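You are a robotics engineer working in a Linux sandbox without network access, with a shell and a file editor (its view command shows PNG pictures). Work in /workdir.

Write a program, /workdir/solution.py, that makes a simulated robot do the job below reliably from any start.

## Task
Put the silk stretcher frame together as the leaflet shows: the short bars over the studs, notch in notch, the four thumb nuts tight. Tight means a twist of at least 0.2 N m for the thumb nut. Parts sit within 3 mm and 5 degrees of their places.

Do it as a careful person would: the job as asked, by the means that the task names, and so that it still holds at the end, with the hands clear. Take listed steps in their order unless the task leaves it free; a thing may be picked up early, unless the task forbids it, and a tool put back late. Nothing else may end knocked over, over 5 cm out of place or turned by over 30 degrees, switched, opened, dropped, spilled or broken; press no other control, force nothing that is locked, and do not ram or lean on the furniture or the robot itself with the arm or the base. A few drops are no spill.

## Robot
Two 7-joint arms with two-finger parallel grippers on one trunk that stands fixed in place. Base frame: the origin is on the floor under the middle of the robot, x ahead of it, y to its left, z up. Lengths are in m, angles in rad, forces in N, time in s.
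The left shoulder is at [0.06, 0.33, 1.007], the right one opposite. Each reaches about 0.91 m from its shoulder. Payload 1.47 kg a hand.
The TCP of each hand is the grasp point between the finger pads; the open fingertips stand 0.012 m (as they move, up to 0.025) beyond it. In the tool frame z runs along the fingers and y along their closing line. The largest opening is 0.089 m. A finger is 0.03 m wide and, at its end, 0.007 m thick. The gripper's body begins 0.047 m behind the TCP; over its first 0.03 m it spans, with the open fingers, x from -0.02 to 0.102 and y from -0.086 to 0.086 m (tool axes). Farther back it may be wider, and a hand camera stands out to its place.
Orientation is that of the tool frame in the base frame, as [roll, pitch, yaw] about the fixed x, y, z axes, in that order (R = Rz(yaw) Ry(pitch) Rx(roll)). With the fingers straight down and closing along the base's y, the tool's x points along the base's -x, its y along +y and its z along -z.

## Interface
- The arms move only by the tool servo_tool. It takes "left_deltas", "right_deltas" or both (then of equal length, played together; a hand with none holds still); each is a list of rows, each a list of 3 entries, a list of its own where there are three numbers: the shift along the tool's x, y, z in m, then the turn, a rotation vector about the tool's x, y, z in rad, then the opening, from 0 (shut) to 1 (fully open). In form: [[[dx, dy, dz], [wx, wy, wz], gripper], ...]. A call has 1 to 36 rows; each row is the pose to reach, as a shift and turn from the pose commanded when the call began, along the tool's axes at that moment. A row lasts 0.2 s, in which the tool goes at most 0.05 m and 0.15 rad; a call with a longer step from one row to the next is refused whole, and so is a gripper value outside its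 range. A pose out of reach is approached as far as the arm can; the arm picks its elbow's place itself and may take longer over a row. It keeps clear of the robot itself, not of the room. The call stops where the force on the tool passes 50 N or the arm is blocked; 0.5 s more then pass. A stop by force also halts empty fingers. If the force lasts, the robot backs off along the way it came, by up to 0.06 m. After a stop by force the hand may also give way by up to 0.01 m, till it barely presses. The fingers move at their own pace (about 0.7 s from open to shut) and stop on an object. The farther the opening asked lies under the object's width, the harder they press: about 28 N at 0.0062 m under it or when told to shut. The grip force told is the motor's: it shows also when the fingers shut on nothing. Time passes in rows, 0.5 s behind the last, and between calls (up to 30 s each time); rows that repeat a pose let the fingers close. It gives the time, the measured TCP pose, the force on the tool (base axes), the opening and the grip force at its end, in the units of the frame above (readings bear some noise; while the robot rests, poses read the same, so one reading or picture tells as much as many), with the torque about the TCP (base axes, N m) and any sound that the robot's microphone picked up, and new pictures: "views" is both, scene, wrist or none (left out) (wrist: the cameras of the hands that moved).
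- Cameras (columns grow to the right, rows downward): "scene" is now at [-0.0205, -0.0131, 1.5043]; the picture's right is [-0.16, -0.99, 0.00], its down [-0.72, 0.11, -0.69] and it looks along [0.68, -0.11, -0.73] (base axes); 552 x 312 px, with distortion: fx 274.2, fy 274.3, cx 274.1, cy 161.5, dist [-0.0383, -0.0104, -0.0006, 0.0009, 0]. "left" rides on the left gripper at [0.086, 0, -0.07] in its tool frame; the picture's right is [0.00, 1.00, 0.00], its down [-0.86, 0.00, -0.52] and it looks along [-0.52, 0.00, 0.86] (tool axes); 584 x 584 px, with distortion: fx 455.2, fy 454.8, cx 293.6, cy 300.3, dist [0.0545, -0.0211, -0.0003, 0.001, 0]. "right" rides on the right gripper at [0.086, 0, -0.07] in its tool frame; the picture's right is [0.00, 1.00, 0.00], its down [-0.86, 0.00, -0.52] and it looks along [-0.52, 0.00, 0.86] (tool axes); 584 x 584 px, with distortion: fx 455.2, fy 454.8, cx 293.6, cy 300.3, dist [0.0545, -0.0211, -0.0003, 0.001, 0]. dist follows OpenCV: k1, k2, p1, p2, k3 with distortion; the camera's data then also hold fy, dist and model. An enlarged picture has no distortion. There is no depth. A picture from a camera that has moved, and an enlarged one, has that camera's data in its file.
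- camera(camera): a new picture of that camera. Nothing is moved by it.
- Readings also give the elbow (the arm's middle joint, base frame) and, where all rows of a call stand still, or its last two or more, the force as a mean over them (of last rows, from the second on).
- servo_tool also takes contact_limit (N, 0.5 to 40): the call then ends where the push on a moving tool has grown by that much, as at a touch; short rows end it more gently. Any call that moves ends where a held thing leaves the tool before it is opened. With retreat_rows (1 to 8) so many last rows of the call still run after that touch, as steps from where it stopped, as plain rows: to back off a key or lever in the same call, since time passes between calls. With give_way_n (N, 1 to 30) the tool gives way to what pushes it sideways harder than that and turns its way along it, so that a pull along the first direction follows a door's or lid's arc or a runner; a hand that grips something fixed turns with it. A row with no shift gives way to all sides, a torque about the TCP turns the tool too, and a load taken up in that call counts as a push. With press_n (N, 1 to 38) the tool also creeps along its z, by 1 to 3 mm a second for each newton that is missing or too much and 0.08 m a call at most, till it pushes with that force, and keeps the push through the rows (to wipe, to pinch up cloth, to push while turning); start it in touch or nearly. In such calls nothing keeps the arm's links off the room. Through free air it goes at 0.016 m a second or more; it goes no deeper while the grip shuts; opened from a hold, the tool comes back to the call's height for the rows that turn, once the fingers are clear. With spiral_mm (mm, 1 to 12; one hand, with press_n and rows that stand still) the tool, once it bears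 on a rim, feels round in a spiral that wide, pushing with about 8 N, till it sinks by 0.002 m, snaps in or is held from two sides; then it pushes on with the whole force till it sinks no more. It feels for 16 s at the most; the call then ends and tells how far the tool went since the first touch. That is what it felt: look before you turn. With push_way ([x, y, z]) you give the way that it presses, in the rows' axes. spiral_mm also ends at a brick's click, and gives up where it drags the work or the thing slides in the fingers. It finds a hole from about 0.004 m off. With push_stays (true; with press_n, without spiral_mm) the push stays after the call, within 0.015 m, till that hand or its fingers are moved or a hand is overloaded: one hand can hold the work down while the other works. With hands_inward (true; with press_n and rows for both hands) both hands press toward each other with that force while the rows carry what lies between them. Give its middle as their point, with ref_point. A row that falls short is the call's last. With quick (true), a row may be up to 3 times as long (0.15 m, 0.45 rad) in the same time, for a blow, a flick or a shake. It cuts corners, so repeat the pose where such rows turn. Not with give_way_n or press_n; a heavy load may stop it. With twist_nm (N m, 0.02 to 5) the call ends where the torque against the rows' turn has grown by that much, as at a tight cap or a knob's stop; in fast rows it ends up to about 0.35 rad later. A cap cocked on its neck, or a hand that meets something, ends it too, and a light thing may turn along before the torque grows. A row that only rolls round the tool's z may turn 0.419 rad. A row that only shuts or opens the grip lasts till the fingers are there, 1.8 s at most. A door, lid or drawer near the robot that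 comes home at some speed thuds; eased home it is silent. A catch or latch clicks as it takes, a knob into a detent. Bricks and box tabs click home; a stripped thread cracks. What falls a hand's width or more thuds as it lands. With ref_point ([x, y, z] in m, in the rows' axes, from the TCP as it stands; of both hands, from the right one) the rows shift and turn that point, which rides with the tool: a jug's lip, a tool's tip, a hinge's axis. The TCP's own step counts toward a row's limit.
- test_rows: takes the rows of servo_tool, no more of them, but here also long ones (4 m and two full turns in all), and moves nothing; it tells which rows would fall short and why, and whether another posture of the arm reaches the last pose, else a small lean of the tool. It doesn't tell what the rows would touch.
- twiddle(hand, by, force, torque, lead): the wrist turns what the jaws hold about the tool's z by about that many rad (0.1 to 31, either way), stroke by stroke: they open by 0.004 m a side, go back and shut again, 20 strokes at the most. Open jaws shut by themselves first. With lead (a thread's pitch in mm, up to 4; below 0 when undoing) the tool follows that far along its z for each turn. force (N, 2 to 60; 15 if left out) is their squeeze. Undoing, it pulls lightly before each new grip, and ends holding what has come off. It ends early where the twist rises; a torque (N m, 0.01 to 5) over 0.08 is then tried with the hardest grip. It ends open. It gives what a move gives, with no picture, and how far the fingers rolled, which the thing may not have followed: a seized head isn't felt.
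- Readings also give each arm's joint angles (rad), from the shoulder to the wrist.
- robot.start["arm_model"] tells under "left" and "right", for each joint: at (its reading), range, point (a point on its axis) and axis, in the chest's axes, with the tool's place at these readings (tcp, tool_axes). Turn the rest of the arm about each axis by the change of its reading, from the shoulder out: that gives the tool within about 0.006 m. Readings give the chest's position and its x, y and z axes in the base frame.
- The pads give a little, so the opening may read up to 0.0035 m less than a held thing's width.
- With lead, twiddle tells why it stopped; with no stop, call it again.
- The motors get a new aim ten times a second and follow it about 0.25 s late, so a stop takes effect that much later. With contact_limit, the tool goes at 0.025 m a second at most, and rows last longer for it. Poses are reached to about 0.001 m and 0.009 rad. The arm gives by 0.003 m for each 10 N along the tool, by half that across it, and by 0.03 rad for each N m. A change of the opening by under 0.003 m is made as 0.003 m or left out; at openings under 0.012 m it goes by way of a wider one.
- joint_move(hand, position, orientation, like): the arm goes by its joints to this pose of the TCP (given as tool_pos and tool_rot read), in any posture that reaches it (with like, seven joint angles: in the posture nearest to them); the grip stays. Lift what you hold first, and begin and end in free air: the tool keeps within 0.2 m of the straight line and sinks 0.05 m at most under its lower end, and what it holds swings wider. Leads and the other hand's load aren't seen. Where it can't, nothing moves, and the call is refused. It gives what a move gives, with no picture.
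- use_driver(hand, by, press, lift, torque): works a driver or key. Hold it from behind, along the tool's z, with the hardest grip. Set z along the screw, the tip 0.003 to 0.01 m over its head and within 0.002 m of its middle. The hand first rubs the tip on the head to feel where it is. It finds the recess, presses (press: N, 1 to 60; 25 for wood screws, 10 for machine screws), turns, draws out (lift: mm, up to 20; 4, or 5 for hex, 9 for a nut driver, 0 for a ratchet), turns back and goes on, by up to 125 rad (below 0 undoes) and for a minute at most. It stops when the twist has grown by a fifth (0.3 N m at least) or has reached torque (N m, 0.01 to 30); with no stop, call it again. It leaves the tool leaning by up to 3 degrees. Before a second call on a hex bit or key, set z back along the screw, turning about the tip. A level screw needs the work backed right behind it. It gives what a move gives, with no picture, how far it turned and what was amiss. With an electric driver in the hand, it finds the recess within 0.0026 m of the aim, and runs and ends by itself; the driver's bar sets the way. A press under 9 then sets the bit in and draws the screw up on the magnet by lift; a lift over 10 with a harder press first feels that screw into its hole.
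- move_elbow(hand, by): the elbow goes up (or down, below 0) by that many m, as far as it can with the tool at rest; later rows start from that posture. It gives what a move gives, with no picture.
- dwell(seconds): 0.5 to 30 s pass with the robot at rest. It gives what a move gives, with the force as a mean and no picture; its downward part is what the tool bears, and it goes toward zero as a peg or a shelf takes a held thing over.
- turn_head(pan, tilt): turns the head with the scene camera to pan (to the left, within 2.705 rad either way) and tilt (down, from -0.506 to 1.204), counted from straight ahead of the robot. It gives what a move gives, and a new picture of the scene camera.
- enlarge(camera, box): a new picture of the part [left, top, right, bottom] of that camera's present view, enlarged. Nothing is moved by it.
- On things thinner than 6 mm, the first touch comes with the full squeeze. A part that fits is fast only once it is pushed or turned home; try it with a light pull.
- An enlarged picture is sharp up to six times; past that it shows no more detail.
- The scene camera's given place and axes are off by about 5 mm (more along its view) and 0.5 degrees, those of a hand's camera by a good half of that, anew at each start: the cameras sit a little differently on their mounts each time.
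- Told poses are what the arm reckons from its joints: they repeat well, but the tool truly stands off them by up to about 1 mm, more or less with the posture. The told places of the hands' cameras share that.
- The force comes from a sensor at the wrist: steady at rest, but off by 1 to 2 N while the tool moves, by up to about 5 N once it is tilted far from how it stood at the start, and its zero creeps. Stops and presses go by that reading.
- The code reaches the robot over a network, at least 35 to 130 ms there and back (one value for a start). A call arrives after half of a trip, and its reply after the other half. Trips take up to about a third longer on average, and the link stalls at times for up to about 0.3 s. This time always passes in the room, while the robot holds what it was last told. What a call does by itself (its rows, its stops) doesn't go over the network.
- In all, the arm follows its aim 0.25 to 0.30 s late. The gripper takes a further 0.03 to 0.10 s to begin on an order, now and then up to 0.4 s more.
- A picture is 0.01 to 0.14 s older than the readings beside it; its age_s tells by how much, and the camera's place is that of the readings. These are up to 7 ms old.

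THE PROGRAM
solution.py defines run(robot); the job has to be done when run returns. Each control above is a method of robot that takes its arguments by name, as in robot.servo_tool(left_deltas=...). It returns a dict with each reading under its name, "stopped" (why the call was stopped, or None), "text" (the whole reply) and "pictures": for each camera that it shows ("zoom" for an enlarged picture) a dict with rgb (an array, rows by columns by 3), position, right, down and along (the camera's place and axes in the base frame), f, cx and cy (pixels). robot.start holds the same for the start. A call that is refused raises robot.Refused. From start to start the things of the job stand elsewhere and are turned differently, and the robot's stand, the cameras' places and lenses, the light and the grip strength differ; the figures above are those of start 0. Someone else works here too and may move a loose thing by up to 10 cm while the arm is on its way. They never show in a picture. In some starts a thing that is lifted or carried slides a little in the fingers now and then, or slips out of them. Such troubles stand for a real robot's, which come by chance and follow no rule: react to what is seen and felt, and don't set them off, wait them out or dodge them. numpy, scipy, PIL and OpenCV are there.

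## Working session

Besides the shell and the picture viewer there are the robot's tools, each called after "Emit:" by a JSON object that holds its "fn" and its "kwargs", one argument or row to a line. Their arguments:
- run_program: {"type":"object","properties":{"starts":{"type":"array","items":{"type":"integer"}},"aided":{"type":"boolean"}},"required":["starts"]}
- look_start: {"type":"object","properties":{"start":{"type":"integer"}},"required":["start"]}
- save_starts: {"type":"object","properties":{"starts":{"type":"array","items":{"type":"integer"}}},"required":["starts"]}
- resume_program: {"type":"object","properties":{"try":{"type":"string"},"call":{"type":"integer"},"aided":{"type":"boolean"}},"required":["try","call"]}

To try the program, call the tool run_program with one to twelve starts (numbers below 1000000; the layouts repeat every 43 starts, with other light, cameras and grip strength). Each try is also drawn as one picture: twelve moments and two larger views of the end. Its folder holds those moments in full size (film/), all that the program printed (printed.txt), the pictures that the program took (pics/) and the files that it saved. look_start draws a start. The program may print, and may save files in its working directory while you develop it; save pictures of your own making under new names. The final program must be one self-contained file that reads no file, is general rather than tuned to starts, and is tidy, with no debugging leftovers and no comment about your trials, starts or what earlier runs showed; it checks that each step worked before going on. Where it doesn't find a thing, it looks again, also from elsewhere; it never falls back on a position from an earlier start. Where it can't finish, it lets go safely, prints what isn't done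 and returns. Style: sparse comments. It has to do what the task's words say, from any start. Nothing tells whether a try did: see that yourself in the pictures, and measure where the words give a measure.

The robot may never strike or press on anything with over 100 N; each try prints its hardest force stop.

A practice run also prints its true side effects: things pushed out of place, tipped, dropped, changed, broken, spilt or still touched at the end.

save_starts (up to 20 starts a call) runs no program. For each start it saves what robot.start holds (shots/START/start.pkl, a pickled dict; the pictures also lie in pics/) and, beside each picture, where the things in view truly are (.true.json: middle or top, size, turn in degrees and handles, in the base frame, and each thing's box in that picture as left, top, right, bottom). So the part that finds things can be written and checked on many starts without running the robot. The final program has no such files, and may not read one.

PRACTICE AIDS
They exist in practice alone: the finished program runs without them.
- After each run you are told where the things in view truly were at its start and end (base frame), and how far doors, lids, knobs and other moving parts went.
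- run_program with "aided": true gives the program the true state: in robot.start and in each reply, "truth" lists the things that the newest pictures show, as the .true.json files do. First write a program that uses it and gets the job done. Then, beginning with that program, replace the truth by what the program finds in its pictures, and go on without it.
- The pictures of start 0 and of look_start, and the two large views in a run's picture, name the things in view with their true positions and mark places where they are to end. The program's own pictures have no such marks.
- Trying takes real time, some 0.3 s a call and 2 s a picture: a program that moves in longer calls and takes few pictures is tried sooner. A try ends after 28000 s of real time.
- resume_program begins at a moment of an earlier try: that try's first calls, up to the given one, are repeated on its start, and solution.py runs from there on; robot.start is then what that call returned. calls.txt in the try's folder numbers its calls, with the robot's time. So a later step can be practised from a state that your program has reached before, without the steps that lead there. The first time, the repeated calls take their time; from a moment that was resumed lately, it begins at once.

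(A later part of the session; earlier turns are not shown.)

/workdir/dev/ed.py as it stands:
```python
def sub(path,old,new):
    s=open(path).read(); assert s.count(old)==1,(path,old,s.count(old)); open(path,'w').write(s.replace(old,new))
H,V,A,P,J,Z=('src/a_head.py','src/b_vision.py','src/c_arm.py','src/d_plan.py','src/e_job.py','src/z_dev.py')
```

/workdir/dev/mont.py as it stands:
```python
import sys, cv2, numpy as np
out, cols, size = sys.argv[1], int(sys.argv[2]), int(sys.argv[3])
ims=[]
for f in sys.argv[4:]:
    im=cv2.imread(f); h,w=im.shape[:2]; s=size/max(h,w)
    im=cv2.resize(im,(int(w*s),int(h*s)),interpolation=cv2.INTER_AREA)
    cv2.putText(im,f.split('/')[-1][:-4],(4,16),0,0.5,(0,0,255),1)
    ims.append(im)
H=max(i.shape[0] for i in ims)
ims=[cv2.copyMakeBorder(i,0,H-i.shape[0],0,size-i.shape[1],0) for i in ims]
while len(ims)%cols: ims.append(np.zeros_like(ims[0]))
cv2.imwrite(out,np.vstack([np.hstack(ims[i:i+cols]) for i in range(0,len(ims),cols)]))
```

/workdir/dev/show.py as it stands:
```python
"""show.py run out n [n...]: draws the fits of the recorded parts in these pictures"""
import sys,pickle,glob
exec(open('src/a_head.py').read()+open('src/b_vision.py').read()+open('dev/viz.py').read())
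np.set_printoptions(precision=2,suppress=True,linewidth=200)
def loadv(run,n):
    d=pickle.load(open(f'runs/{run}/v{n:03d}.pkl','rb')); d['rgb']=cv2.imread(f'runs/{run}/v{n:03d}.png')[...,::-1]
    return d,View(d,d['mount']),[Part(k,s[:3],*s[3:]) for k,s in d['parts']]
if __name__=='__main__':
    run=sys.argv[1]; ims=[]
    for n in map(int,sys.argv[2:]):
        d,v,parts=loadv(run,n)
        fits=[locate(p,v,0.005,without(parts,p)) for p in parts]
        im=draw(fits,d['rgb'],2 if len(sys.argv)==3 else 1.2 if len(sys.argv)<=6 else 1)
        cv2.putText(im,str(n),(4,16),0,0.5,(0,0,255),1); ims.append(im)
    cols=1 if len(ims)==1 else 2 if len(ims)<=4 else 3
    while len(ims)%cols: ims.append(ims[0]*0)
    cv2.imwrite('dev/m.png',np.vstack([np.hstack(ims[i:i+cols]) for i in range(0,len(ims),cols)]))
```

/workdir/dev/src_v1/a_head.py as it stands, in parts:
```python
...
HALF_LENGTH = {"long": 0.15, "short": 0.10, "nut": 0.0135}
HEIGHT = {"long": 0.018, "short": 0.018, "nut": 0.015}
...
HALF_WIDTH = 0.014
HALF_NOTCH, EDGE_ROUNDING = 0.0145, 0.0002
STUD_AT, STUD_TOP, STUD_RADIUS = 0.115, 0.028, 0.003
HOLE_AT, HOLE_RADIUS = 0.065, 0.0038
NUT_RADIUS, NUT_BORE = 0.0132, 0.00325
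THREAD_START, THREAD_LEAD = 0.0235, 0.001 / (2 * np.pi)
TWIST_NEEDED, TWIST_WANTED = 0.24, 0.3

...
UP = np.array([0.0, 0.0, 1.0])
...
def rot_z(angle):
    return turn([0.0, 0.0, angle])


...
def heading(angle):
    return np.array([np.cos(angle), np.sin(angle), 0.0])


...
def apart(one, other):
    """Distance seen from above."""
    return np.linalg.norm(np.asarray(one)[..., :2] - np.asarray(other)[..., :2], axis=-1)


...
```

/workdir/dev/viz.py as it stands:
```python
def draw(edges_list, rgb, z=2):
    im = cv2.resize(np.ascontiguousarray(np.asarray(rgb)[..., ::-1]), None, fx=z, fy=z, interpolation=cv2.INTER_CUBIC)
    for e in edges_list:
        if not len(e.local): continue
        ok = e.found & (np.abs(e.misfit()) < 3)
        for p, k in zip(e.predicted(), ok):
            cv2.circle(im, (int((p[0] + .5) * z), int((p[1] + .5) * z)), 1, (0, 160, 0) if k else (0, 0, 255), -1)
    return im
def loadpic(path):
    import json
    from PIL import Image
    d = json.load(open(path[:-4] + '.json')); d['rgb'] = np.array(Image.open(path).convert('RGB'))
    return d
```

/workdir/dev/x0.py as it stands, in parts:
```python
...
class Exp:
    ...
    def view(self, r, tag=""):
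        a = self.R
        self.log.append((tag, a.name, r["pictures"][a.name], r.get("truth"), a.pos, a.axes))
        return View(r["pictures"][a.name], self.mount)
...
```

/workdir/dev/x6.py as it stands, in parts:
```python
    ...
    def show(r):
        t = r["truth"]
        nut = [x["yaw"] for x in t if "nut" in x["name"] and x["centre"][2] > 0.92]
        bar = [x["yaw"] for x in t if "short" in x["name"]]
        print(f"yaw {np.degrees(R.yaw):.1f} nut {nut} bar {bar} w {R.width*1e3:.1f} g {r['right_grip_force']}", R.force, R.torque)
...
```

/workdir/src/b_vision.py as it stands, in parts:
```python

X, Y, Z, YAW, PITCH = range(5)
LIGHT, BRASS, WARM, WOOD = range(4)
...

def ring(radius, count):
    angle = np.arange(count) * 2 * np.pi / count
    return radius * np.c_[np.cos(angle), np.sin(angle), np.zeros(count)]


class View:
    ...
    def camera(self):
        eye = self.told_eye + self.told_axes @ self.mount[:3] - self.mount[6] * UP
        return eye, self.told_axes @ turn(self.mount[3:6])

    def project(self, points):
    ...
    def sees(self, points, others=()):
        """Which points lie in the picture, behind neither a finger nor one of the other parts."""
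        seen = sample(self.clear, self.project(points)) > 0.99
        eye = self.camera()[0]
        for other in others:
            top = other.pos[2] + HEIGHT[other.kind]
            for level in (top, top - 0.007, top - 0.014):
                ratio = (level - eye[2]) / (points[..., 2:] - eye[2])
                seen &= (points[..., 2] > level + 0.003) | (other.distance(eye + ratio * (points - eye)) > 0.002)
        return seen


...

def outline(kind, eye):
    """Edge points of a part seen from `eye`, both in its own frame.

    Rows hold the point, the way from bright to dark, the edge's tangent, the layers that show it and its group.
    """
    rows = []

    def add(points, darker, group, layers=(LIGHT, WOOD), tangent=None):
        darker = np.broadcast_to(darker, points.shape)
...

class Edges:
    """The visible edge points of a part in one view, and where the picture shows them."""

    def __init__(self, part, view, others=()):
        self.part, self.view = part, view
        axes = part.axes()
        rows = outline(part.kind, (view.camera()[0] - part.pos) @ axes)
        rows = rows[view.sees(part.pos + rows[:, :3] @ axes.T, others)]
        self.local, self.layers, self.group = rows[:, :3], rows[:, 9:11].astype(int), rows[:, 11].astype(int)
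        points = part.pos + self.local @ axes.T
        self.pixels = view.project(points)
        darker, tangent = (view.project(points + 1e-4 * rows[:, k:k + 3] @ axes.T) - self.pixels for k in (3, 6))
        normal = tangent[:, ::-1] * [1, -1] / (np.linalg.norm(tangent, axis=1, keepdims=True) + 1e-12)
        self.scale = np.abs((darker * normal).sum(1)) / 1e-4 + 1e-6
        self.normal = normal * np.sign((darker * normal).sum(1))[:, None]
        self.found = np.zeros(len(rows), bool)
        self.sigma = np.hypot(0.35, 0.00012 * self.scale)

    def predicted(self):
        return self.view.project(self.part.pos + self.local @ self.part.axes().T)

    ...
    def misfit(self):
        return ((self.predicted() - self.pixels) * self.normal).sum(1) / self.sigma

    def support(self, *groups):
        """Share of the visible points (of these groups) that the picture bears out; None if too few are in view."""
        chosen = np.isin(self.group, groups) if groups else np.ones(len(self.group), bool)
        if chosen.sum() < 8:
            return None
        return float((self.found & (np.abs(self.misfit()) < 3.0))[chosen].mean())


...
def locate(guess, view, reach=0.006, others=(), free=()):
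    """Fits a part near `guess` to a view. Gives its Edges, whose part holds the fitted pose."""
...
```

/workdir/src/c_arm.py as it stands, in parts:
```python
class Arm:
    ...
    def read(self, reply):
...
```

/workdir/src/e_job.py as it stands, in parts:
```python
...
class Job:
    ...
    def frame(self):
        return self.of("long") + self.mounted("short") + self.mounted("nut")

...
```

View /workdir/runs/020_start33/film.png

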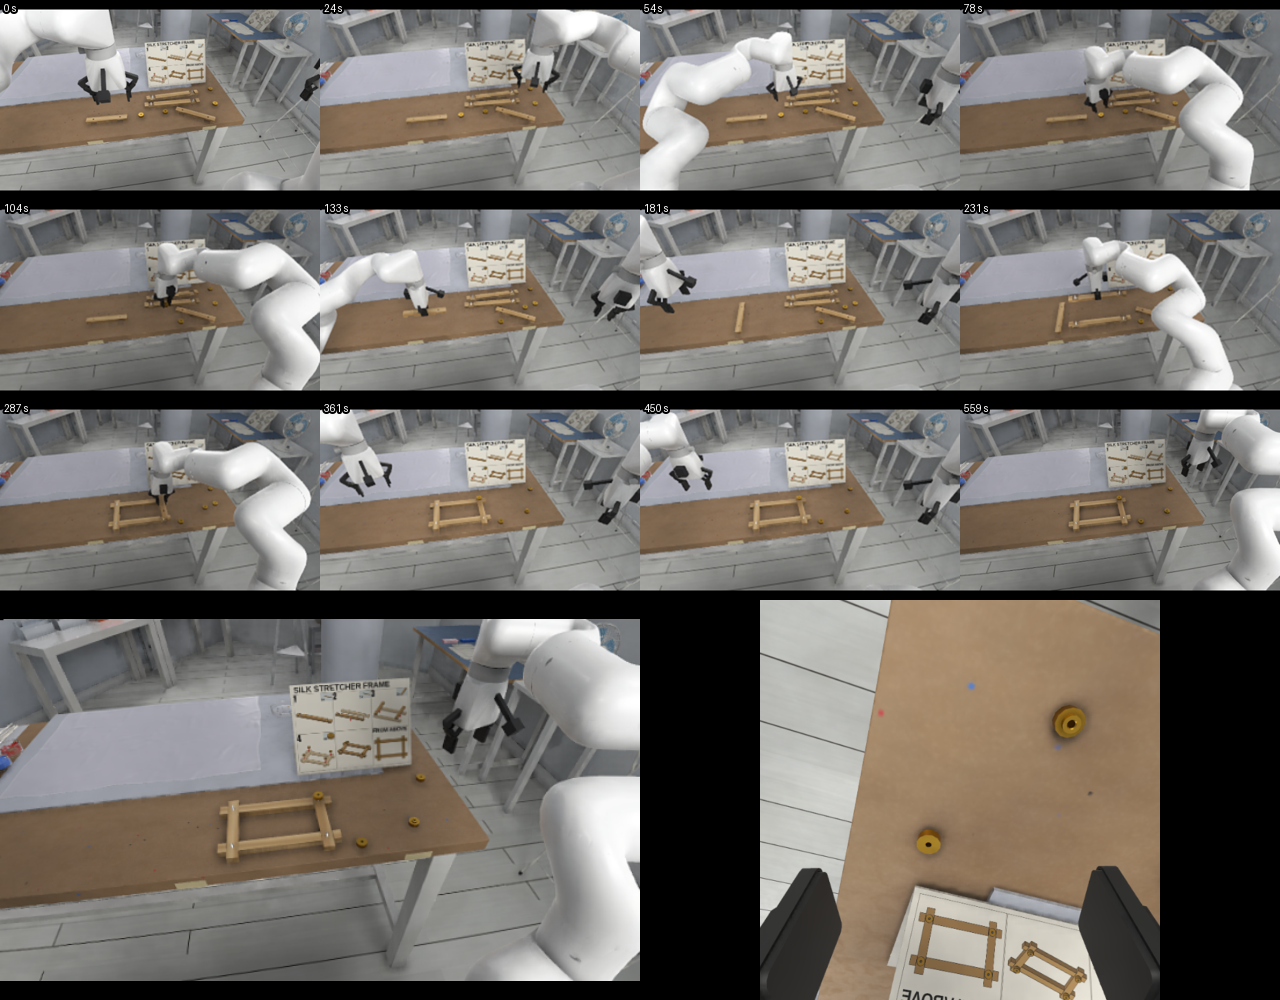

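```bash
cd /workdir; python dev/mont.py dev/m.png 3 460 runs/020_start33/v05{6,7}.png runs/020_start33/v06{1,2,3}.png runs/020_start33/v053.png; python - <<'EOF'
exec(open('dev/show.py').read().split("if __name__")[0])
ims=[]
for n in (56,57,61,62,63,52):
    d,v,parts=loadv('020_start33',n)
    p=v.project(np.array([[0.565,-0.385,0.008]]))[0] if n!=52 else v.project(np.array([[0.567,-0.409,0.008]]))[0]
    print(n,p)
    M=np.array([[4,0,200-4*p[0]],[0,4,200-4*p[1]]])
    ims.append(cv2.warpAffine(np.ascontiguousarray(d['rgb'][...,::-1]),M,(400,400),flags=cv2.INTER_CUBIC))
cv2.imwrite('dev/m.png',np.vstack([np.hstack(ims[:3]),np.hstack(ims[3:])]))
EOF
```

```text
56 [-1384.19  -530.51]
57 [-433.43  188.95]
61 [-220.9   340.65]
62 [ 23.98 248.43]
63 [368.5  221.78]
52 [289.31 308.4 ]
```

View /workdir/dev/m.png

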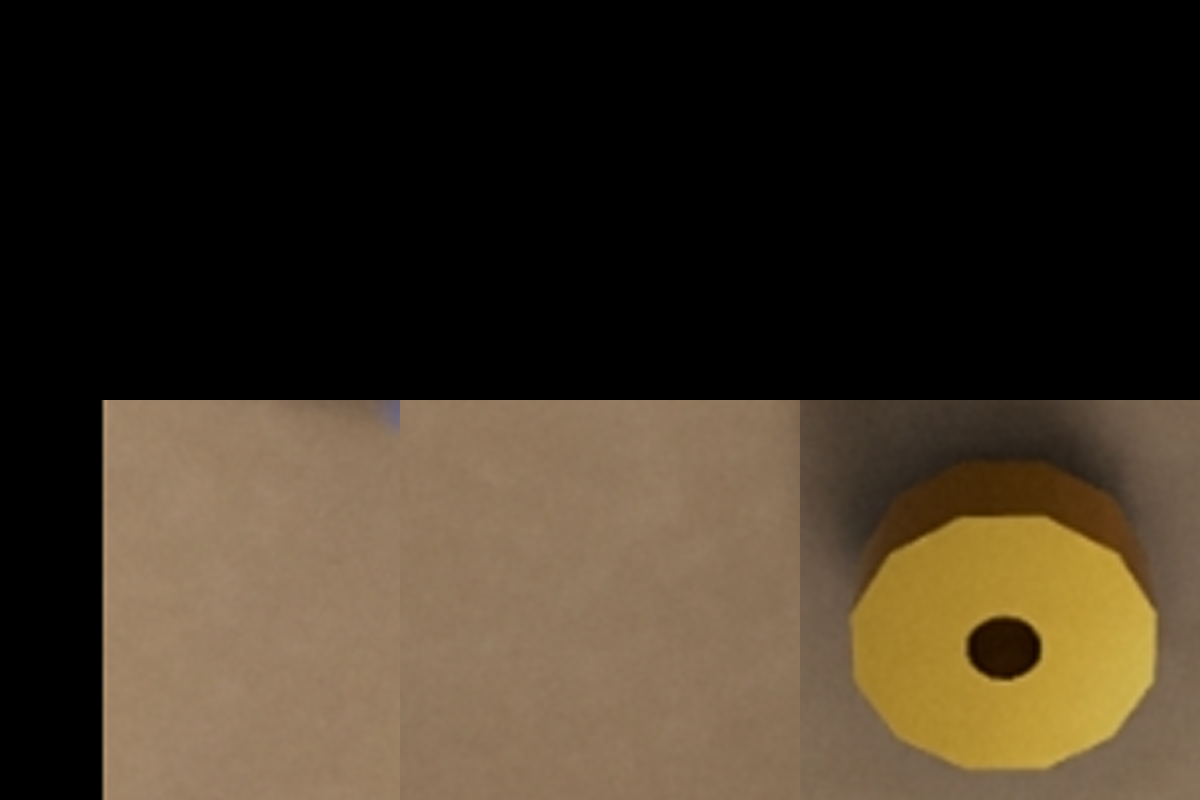

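```bash
cd /workdir; python - <<'EOF'
exec(open('dev/show.py').read().split("if __name__")[0])
def back(v,px,z):
    eye,A=v.camera(); r=A@np.r_[(np.array(px)-v.centre)/v.focal,1]; return eye+r*(z-eye[2])/r[2]
d,v,parts=loadv('020_start33',63)
P=back(v,(451,178),0.012); print(P)
ims=[]
for n in range(54,66):
    d,v,parts=loadv('020_start33',n)
    p=v.project(P[None])[0]
    if not(0<p[0]<584 and 0<p[1]<584): continue
    print(n,p)
    M=np.array([[7,0,225-7*p[0]],[0,7,225-7*p[1]]])
    ims.append(cv2.warpAffine(np.ascontiguousarray(d['rgb'][...,::-1]),M,(450,450),flags=cv2.INTER_CUBIC))
cv2.imwrite('dev/m.png',np.hstack(ims[:3]))
EOF
```

```text
[ 0.52 -0.35  0.01]
54 [237.55 223.65]
62 [ 25.6  162.61]
63 [452.75 176.69]
64 [237.69 222.81]
```

View /workdir/dev/m.png

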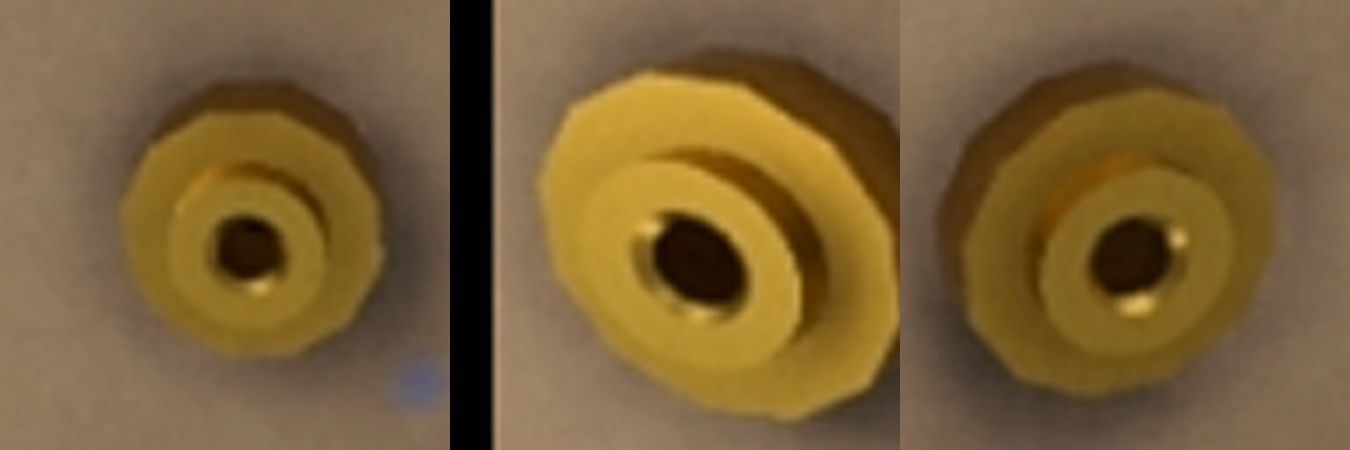

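```bash
cd /workdir; awk '$1>178 && $1<290' runs/020_start2/notes.txt | grep -v ' pic ' | cut -c1-150 | awk 'NR<16 || NR>44'; echo; awk '$1>170 && $1<225' runs/020_start34/notes.txt | cut -c1-220; grep -B3 -A3 SLID runs/020_start27/notes.txt runs/020_start34/notes.txt -h | cut -c1-150
```

```text
 179.8 c103 expect long [ 0.11 -0.17  0.   -0.12  0.  ] 1.00/1.00/1.00/1.00/1.00/1.00
 179.8 c103 expect long [-0.12  0.26  0.    0.01  0.  ] 1.00/1.00/0.94/1.00/1.00/1.00
 179.8 c103 pair 0.81
 179.8 c103 take right short [ 415.3  -374.93    0.  ] -> [ 421.67 -234.32    0.  ] cost 0.0 shift 0 lean 0.0 space 0.026
 182.6 c105 expect short [-0.02  0.09  0.    0.06  0.  ] 1.00/1.00/1.00/-/1.00/1.00
 187.8 c108 closed right short w 27.9 24.7 [-0.44  0.22 -0.06] [-0.14 -0.33  0.02  2.49  0.01  0.98 -0.12]
 187.8 c109 expect short [-1.02  0.28  0.    0.29  0.  ] 1.00/1.00/-/-/1.00/0.95
 191.8 c112 expect short [-0.05 -0.13  0.08  0.45 -1.01] 1.00/0.89/-/-/1.00/0.80
 191.8 c112 expect short [-0.14 -0.13  0.    0.7   0.  ] 1.00/0.85/-/-/1.00/0.70
 191.8 c112 expect long [-0.54 -0.68  0.   -0.67  0.  ] 1.00/1.00/1.00/-/-/-
 195.6 c114 feel short [0. 0.] [ 0.47  0.24 14.91] [-0.1, -0.3, 0.0]
 196.6 c116 expect short [ -0.06   0.08   0.18  -0.18 -10.66] 1.00/0.97/-/-/1.00/1.00
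 196.6 c116 SLID
 200.0 c118 feel short [1.3 0. ] [ 1.24  0.28 14.78] [0.1, 0.0, 0.5]
 201.0 c120 expect short [ 0.06 -0.23 -0.    1.41  1.71] 1.00/0.97/-/-/1.00/0.95
 243.8 c160 expect short [-0.01  0.23  0.55  0.41  0.44] 1.00/0.97/-/-/0.45/1.00
 243.8 c160 expect short [-0.15  0.2   0.    0.66  0.  ] 1.00/0.97/-/-/0.40/0.85
 247.1 c162 feel short [-0.58 -2.53] [-1.11 -1.88 16.6 ] [0.1, 0.1, -0.1]
 248.2 c164 expect short [ -0.15   0.01   0.88  -0.24 -25.48] 1.00/0.97/-/-/0.36/0.90
 248.2 c164 SLID
 251.2 c166 feel short [ 1.62 -2.03] [ 2.85 -2.23 19.08] [-0.1, 0.1, 0.0]
 251.2 c166 SETBACK the short bar does not go over its stud
 260.4 c171 put -0.1
 263.0 c173 mark
 288.6 c183 survey 4 n[348 236   0   0] n[339 138   0   0] s[459  75   0 105] l[ 356 -121    0 4700] l[ 486 -122    0 4702] n[ 576 -368    0   34] s[ 
 288.6 c183 mark
 288.6 c183 take right nut [ 392.9  -247.32    0.  ] -> [ 400. -315.    0.] cost 1.2 shift 0 lean 0.0 space 0.009

 171.1 c96 pic v030
 171.1 c96 expect long [ 0.49 -0.58  0.    1.49  0.  ] 1.00/1.00/0.50/1.00/0.84/1.00
 171.1 c96 expect long [-0.05 -0.66  0.   -1.97  0.  ] 1.00/1.00/0.70/1.00/0.42/1.00
 171.1 c96 pair 0.43
 171.1 c96 take left short [455.88 165.14   0.  ] -> [519.77  -6.84   0.  ] cost 0.1 shift 0 lean 0.0 space 0.073
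 182.5 c100 pic v031
 182.5 c100 expect short [-1.18 -0.93  0.    1.64  0.  ] 1.00/1.00/-/1.00/1.00/1.00
 185.9 c102 SETBACK the fingers met something beside a short bar
 189.2 c105 mark
 190.2 c106 twisted left [0.45 0.16 0.08] [ 2.09 -1.06 -1.2   2.09 -0.96  1.61 -0.42]
 195.1 c108 untwisted left [0.43 0.3  0.22] [ 0.29 -0.35 -0.16  1.95 -0.06  1.54 -2.54]
 196.2 c110 pic v032
 198.6 c112 pic v033
 211.8 c116 pic v034
 214.2 c118 pic v035
 214.2 c118 survey 4 n[520  72   0  -2] s[ 519 -237    0 3149] n[ 616  136    0 -123] n[ 647 -328    0    0] n[ 766 -530    0    0] l[ 454 -123    0 4710] l[ 585 -122    0 4713] s[ 473  213    0 1573]
 214.2 c118 mark
 223.5 c121 pic v036
 223.5 c121 expect long [ 0.39  0.11  0.   -0.87  0.  ] 1.00/1.00/0.50/1.00/0.89/1.00
 223.5 c121 expect long [ 0.06  0.05  0.   -1.67  0.  ] 1.00/1.00/0.75/1.00/0.47/1.00
 223.5 c121 pair 0.40
 223.5 c121 take left short [473.33 212.62   0.  ] -> [519.93  -6.96   0.  ] cost 0.1 shift 0 lean 0.0 space 0.114
  80.0 c41 expect short [-0.06  0.08  0.   -0.74  0.  ] 0.97/0.83/-/-/-/0.95
  83.9 c44 pic v017
  83.9 c44 expect short [ -0.08   0.17   2.37   1.05 -26.64] 0.69/0.74/-/-/-/1.00
  83.9 c44 SLID
  88.5 c46 put 2.4
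  91.0 c48 take right long [ 539.38 -153.05    0.  ] -> [623. -90.   0.] cost 0.1 shift 0 lean 0.0 space 0.117
 102.4 c52 pic v018
--
 355.3 c195 expect nut [ 0.51 -0.24  0.    0.    0.  ] 0.95/1.00
 361.3 c198 pic v055
 361.3 c198 expect nut [ -0.65   0.08  -1.81   0.   -22.28] 0.92/0.80
 361.3 c198 SLID
 366.8 c200 put -1.2
 369.3 c202 take right nut [ 634.76 -525.93    0.  ] -> [454.03  -4.6   23.5 ] cost 0.0 shift 0 lean 0.0 space 0.232
 371.9 c205 pic v056
```

```bash
cd /workdir; grep -E "take|survey|put|site" runs/020_start2/notes.txt | cut -c1-250 | head -14;  python dev/show.py 020_start2 15 16 17 18 30 33
```

```text
  21.9 c10 survey 4 n[346 237   0   0] n[ 388 -170    0    0] n[338 140   0   0] s[457  76   0  97] l[ 446 -160    0 1522] l[  533  -115     0 -1447] n[ 573 -364    0    0] s[ 331 -184    0 1510]
  63.8 c31 site [ 420. -120.    0.] front 0.290 cost 2.1
  63.8 c31 take right nut [ 390.52 -173.51    0.  ] -> [ 385. -315.    0.] cost 0.8 shift 0 lean 0.0 space 0.014
  84.5 c42 put -0.1
  87.2 c44 take right short [ 335.49 -186.05   -0.  ] -> [ 415. -375.    0.] cost 1.0 shift 0 lean 0.0 space 0.076
 107.1 c55 put -0.1
 109.7 c57 take right long [ 450.67 -161.59   -0.  ] -> [ 355. -120.    0.] cost 0.1 shift 0 lean 0.0 space 0.052
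 127.2 c68 put 0.1
 135.1 c73 take right long [ 537.41 -116.04   -0.  ] -> [ 485.94 -120.43    0.  ] cost 1.4 shift 0 lean 0.0 space 0.142
 152.5 c84 put 0.0
 162.2 c91 take right long [ 356.02 -120.02    0.  ] -> [ 356.98 -118.92    0.  ] cost 0.1 shift 0 lean 0.0 space 0.092
 179.8 c103 take right short [ 415.3  -374.93    0.  ] -> [ 421.67 -234.32    0.  ] cost 0.0 shift 0 lean 0.0 space 0.026
 260.4 c171 put -0.1
 288.6 c183 survey 4 n[348 236   0   0] n[339 138   0   0] s[459  75   0 105] l[ 356 -121    0 4700] l[ 486 -122    0 4702] n[ 576 -368    0   34] s[ 430 -376    0 3138] n[ 393 -247    0    0]
```

View /workdir/dev/m.png

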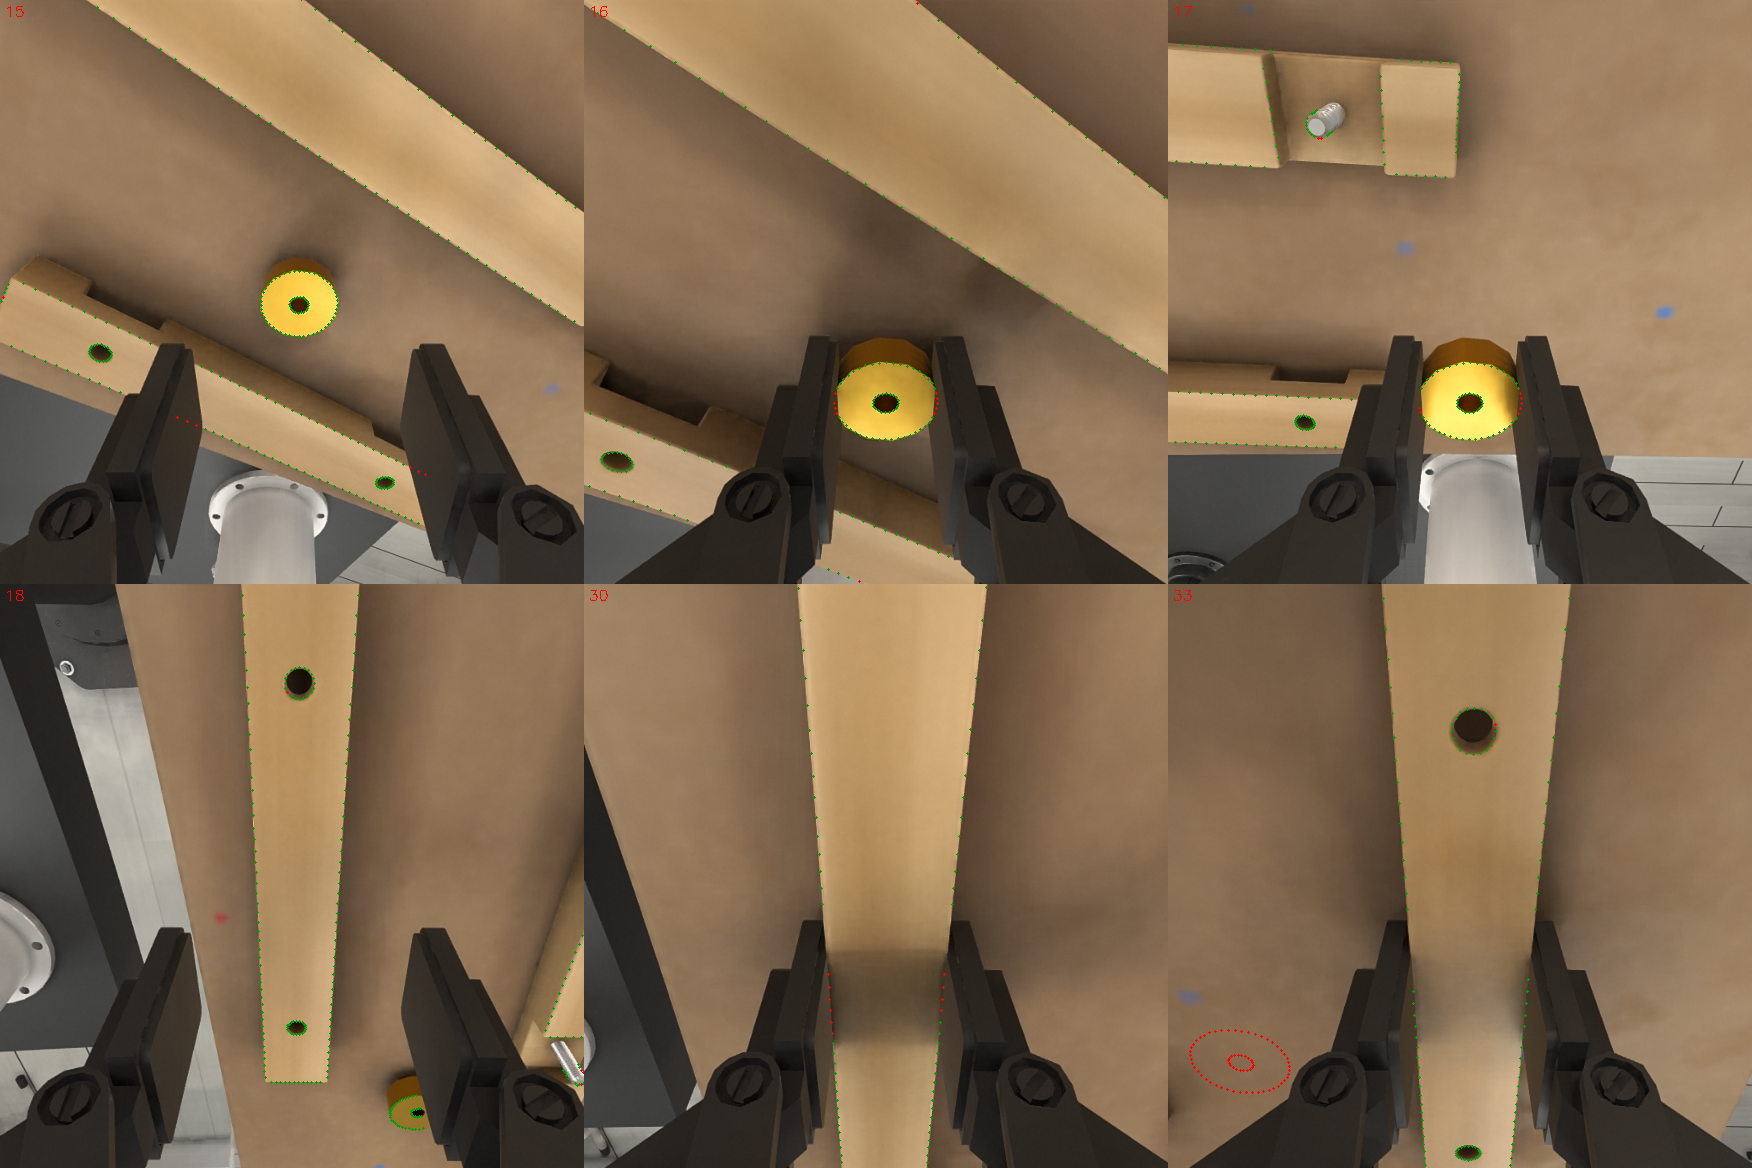

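```bash
cd /workdir; python - <<'EOF'
exec(open('dev/ed.py').read())
sub(H,'NUT_RADIUS, NUT_BORE = 0.0132, 0.00325\n','NUT_RADIUS, NUT_BORE = 0.0132, 0.00325\nCOLLAR_RADIUS, COLLAR_HEIGHT, COLLAR_BORE = 0.008, 0.005, 0.0038\n')
s=open(V).read()
a=s.index('X, Y, Z, YAW, PITCH'); b=s.index('def ring(radius')
s=s[:a]+'''X, Y, Z, YAW, PITCH, ROLL = range(6)
LIGHT, BRASS, WARM, WOOD = range(4)


class Part:
    def __init__(self, kind, pos, yaw=0.0, pitch=0.0, roll=0.0):
        self.kind, self.state = kind, np.array([*pos, yaw, pitch, roll], float)

    pos = property(lambda self: self.state[:3])
    yaw = property(lambda self: self.state[YAW])
    pitch = property(lambda self: self.state[PITCH])
    tilt = property(lambda self: np.arccos(self.axes()[2, 2]))
    middle = property(lambda self: self.point(0.0, 0.0, 0.01 if self.kind == "nut" else 0.009))

    def copy(self):
        return Part(self.kind, self.pos, *self.state[YAW:])

    def axes(self):
        (c, cp, cr), (s, sp, sr) = np.cos(self.state[YAW:]), np.sin(self.state[YAW:])
        return np.array([[c * cp, -s, c * sp], [s * cp, c, s * sp], [-sp, 0.0, cp]]) @ [[1, 0, 0], [0, cr, -sr], [0, sr, cr]]

    def point(self, along, across=0.0, up=0.0):
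        return self.pos + self.axes() @ [along, across, up]

    def heights(self):
        """Its lowest and its highest point, studs aside."""
        along, across, up = self.axes()[2]
        if self.kind == "nut":
            levels, radii = np.array([0.0, COLLAR_HEIGHT, HEIGHT["nut"]]), np.array([COLLAR_RADIUS, NUT_RADIUS, NUT_RADIUS])
            spread = radii * np.hypot(along, across)
        else:
            levels, spread = np.array([0.0, HEIGHT[self.kind]]), abs(along) * HALF_LENGTH[self.kind] + abs(across) * HALF_WIDTH
        return self.pos[2] + (up * levels - spread).min(), self.pos[2] + (up * levels + spread).max()

    def rest_at(self, point):
        """Moves it, turned as it is, so that it rests on the point."""
        self.state[:3] += np.asarray(point) - [*self.middle[:2], self.heights()[0]]
        return self

    def distance(self, points):
        """Signed distance of points from the footprint, seen from above."""
        local = (np.asarray(points)[..., :2] - self.middle[:2]) @ rot_z(self.yaw)[:2, :2]
        if self.kind == "nut":
            return np.linalg.norm(local, axis=-1) - HALF_LENGTH["nut"]
        over = np.abs(local) - [HALF_LENGTH[self.kind], HALF_WIDTH]
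        return np.linalg.norm(np.maximum(over, 0), axis=-1) + np.minimum(over.max(-1), 0)

    def joints(self):
        """Where a bar's two studs or holes are, at its foot."""
        along = STUD_AT if self.kind == "long" else HOLE_AT
        return np.array([self.point(along), self.point(-along)])

    def rim(self):
        """Points that cover the footprint's outline."""
        if self.kind == "nut":
            local = ring(HALF_LENGTH["nut"], 12)[:, :2]
        else:
            half = HALF_LENGTH[self.kind]
            local = np.array(list(itertools.product(np.arange(-half, half + 1e-6, 0.01), (-HALF_WIDTH, 0, HALF_WIDTH))))
        return self.middle[:2] + local @ rot_z(self.yaw)[:2, :2].T


'''+s[b:]
a=s.index('def outline(kind, eye)'); b=s.index('class Edges')
s=s[:a]+'''def edge_rows(points, darker, group, layers=(LIGHT, WOOD), tangent=None):
    """Rows of: a point on an edge, the way from bright to dark, the tangent, the layers that show it and its group."""
    darker = np.broadcast_to(darker, points.shape)
    tangent = np.cross(UP, darker) if tangent is None else np.broadcast_to(tangent, points.shape)
    return np.c_[points, darker, tangent, np.tile([*layers, group], (len(points), 1))]


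def bar_outline(kind, eye):
    """Edge rows of a bar seen from `eye`, in the bar's frame. Groups: two sides, two ends, two studs or holes."""
    def line(start, end, darker, group, count):
        points = np.linspace([*start, top], [*end, top], count)
        # A narrow strip of side face blurs into the top edge, so its lower edge is used then.
        strip = (eye - points) @ darker * top / max(eye[2], 0.03)
        points[(strip > 0) & (strip < 0.0015), 2] = 0.0
        return edge_rows(points, darker, group)

    top, half = HEIGHT[kind], HALF_WIDTH - EDGE_ROUNDING
    for group, sign in enumerate((1, -1)):
        ahead, aside = np.array([sign, 0, 0]), np.array([0, sign, 0])
        end = sign * (HALF_LENGTH[kind] - EDGE_ROUNDING)
        yield line((-0.096, sign * half), (0.096, sign * half), aside, group, 49)
        yield line((end, -0.011), (end, 0.011), ahead, 2 + group, 12)
        if kind == "short":
            yield edge_rows(ring(HOLE_RADIUS, 20) + [sign * HOLE_AT, 0, top], -ring(1, 20), 4 + group, (LIGHT, LIGHT))
            continue
        for way in (1, -1):
            wall = sign * (STUD_AT - way * (HALF_NOTCH + EDGE_ROUNDING))
            yield edge_rows(np.linspace([wall, -0.011, top], [wall, 0.011, top], 8), way * ahead, 2 + group)
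            yield line((sign * 0.133, way * half), (sign * 0.147, way * half), way * aside * sign, 2 + group, 6)
        foot = STUD_AT * ahead
        away = np.arctan2(*(foot - eye)[1::-1])
        for flank in (heading(away + np.pi / 2), heading(away - np.pi / 2)):
            shank = foot + STUD_RADIUS * flank + np.outer(np.linspace(0.021, 0.026, 5), UP)
            yield edge_rows(shank, -flank, 4 + group, (WARM, LIGHT), UP + heading(away))
        cap = np.array([heading(away + angle) for angle in np.linspace(-1.1, 1.1, 9)])
        yield edge_rows(foot + STUD_RADIUS * cap + (STUD_TOP - 0.001) * UP, -cap, 4 + group, (WARM, LIGHT))


def nut_outline(eye, tilt):
    """Edge rows of a nut seen from `eye`, in the nut's frame. Groups: rim, bore, collar."""
    def silhouette(points, tangent, outward, group):
        """Those of the points that the nut's other step neither hides nor backs."""
        radius, low, high = steps[not group]
        ahead = (np.linspace(low, high, 8)[:, None, None] - points[:, 2:]) / (sight[2] + 1e-9)
        bare = apart(points + ahead * sight, (0, 0)).min(0) > radius + 0.0008
        normal = np.cross(np.broadcast_to(tangent, points.shape), sight)
        normal *= np.sign((normal * outward).sum(1, keepdims=True)) / (np.linalg.norm(normal, axis=1, keepdims=True) + 1e-9)
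        return edge_rows(points, normal, group, (BRASS, BRASS), tangent)[bare]

    top, radial = HEIGHT["nut"], ring(1, 48)
    steps = (NUT_RADIUS, COLLAR_HEIGHT, top), (COLLAR_RADIUS, 0.0, COLLAR_HEIGHT - 0.001)
    sight = (eye - top / 2 * UP) / np.linalg.norm(eye - top / 2 * UP)
    near = radial @ sight > 0
    if abs(sight[2]) > 0.3:
        bore = ring(NUT_BORE, 20) + top * UP if sight[2] > 0 else ring(COLLAR_BORE, 20) + 0.0007 * UP
        yield edge_rows(bore, -ring(1, 20), 1, (BRASS, LIGHT))
    if tilt < 0.3:
        yield edge_rows(NUT_RADIUS * radial + top * UP, radial, 0, (BRASS, LIGHT))
    elif tilt > np.pi - 0.3:
        yield edge_rows(NUT_RADIUS * radial + COLLAR_HEIGHT * UP, radial, 0, (BRASS, LIGHT))
        yield edge_rows(COLLAR_RADIUS * radial, radial, 2, (BRASS, LIGHT))[radial @ sight > 0.12]
    else:
        for radius, level, facing, group in ((NUT_RADIUS, top, 1, 0), (NUT_RADIUS, COLLAR_HEIGHT, -1, 0), (COLLAR_RADIUS, 0.0, -1, 2)):
            outer = radial[near != (facing * sight[2] > 0)]
            yield silhouette(radius * outer + level * UP, np.cross(UP, outer), outer + facing * UP, group)
        for way in (1, -1):
            flank = heading(np.arctan2(sight[1], sight[0]) + way * np.pi / 2)
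            yield silhouette(NUT_RADIUS * flank + np.outer(np.linspace(0.006, 0.014, 5), UP), UP, flank, 0)


'''+s[b:]
open(V,'w').write(s)
sub(V,'''        rows = outline(part.kind, (view.camera()[0] - part.pos) @ axes)
''','''        eye = (view.camera()[0] - part.pos) @ axes
        rows = np.vstack(list(nut_outline(eye, part.tilt) if part.kind == "nut" else bar_outline(part.kind, eye)))
''')
sub(V,'''            top = other.pos[2] + HEIGHT[other.kind]
''','''            top = other.heights()[1]
''')
EOF
cat > dev/t7.py <<'EOF'
exec(open('dev/show.py').read().split("if __name__")[0])
vs=[loadv('020_start33',n) for n in (54,62,63)]
def crop(d,v,fits,P,z=7,size=420):
    p=v.project(P[None])[0]
    M=np.array([[z,0,size/2-z*p[0]],[0,z,size/2-z*p[1]]])
    im=cv2.warpAffine(np.ascontiguousarray(d['rgb'][...,::-1]),M,(size,size),flags=cv2.INTER_CUBIC)
    for e in fits:
        ok=e.found&(np.abs(e.misfit())<3)
        for q,k in zip(e.predicted(),ok): cv2.circle(im,tuple((M@np.r_[q,1]).round().astype(int).tolist()),2,(0,160,0) if k else (0,0,255),-1)
    return im
if __name__=='__main__':
  for COLLAR_HEIGHT,COLLAR_RADIUS,COLLAR_BORE in itertools.product((0.004,0.005,0.006),(0.0075,0.008,0.0085),(0.0034,0.0038)):
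    nut=Part('nut',[0,0,0],0,np.pi).rest_at([0.521,-0.352,0])
    fits=[locate(nut,v,0.008) for d,v,_ in vs]
    print(COLLAR_HEIGHT,COLLAR_RADIUS,COLLAR_BORE,[(np.round([e.support(g) or -1 for g in range(3)],2).tolist()) for e in fits],np.ptp([e.part.pos for e in fits],axis=0)*1e3)
EOF
python dev/t7.py
```

```text
0.004 0.0075 0.0034 [[1.0, 1.0, 0.74], [1.0, 1.0, 1.0], [1.0, 1.0, 1.0]] [0.98 0.9  0.  ]
0.004 0.0075 0.0038 [[1.0, 1.0, 0.74], [1.0, 1.0, 1.0], [1.0, 1.0, 1.0]] [0.98 0.94 0.  ]
0.004 0.008 0.0034 [[1.0, 1.0, 0.84], [1.0, 1.0, 1.0], [1.0, 1.0, 1.0]] [0.96 0.65 0.  ]
0.004 0.008 0.0038 [[1.0, 1.0, 0.84], [1.0, 1.0, 1.0], [1.0, 1.0, 1.0]] [0.94 0.64 0.  ]
0.004 0.0085 0.0034 [[1.0, 1.0, 0.26], [1.0, 1.0, -1.0], [1.0, 1.0, 0.26]] [0.96 0.71 0.  ]
0.004 0.0085 0.0038 [[1.0, 1.0, 0.26], [1.0, 1.0, -1.0], [1.0, 1.0, 0.26]] [0.94 0.72 0.  ]
0.005 0.0075 0.0034 [[1.0, 1.0, 0.74], [1.0, 1.0, 1.0], [1.0, 1.0, 1.0]] [0.92 0.46 0.  ]
0.005 0.0075 0.0038 [[1.0, 1.0, 0.74], [1.0, 1.0, 1.0], [1.0, 1.0, 1.0]] [0.89 0.4  0.  ]
0.005 0.008 0.0034 [[1.0, 1.0, 0.84], [1.0, 1.0, 1.0], [1.0, 1.0, 1.0]] [0.89 0.16 0.  ]
0.005 0.008 0.0038 [[1.0, 1.0, 0.79], [1.0, 0.95, 1.0], [1.0, 1.0, 1.0]] [0.87 0.19 0.  ]
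0.005 0.0085 0.0034 [[1.0, 1.0, 0.74], [1.0, 1.0, 0.81], [1.0, 1.0, 0.95]] [0.86 0.2  0.  ]
0.005 0.0085 0.0038 [[1.0, 1.0, 0.74], [1.0, 0.85, 0.86], [1.0, 0.9, 0.95]] [0.84 0.26 0.  ]
0.006 0.0075 0.0034 [[1.0, 1.0, 0.74], [1.0, 1.0, 1.0], [1.0, 1.0, 1.0]] [0.87 0.25 0.  ]
0.006 0.0075 0.0038 [[1.0, 0.9, 0.74], [1.0, 0.65, 1.0], [1.0, 0.85, 1.0]] [0.84 0.35 0.  ]
0.006 0.008 0.0034 [[1.0, 1.0, 0.79], [1.0, 1.0, 1.0], [1.0, 1.0, 1.0]] [0.82 0.54 0.  ]
0.006 0.008 0.0038 [[1.0, 0.85, 0.79], [1.0, 0.65, 1.0], [1.0, 0.75, 1.0]] [0.81 0.62 0.  ]
0.006 0.0085 0.0034 [[1.0, 1.0, 0.89], [1.0, 0.8, 1.0], [1.0, 0.95, 1.0]] [0.77 1.02 0.  ]
0.006 0.0085 0.0038 [[1.0, 0.85, 0.89], [1.0, 0.6, 1.0], [1.0, 0.65, 1.0]] [0.76 1.05 0.  ]
```

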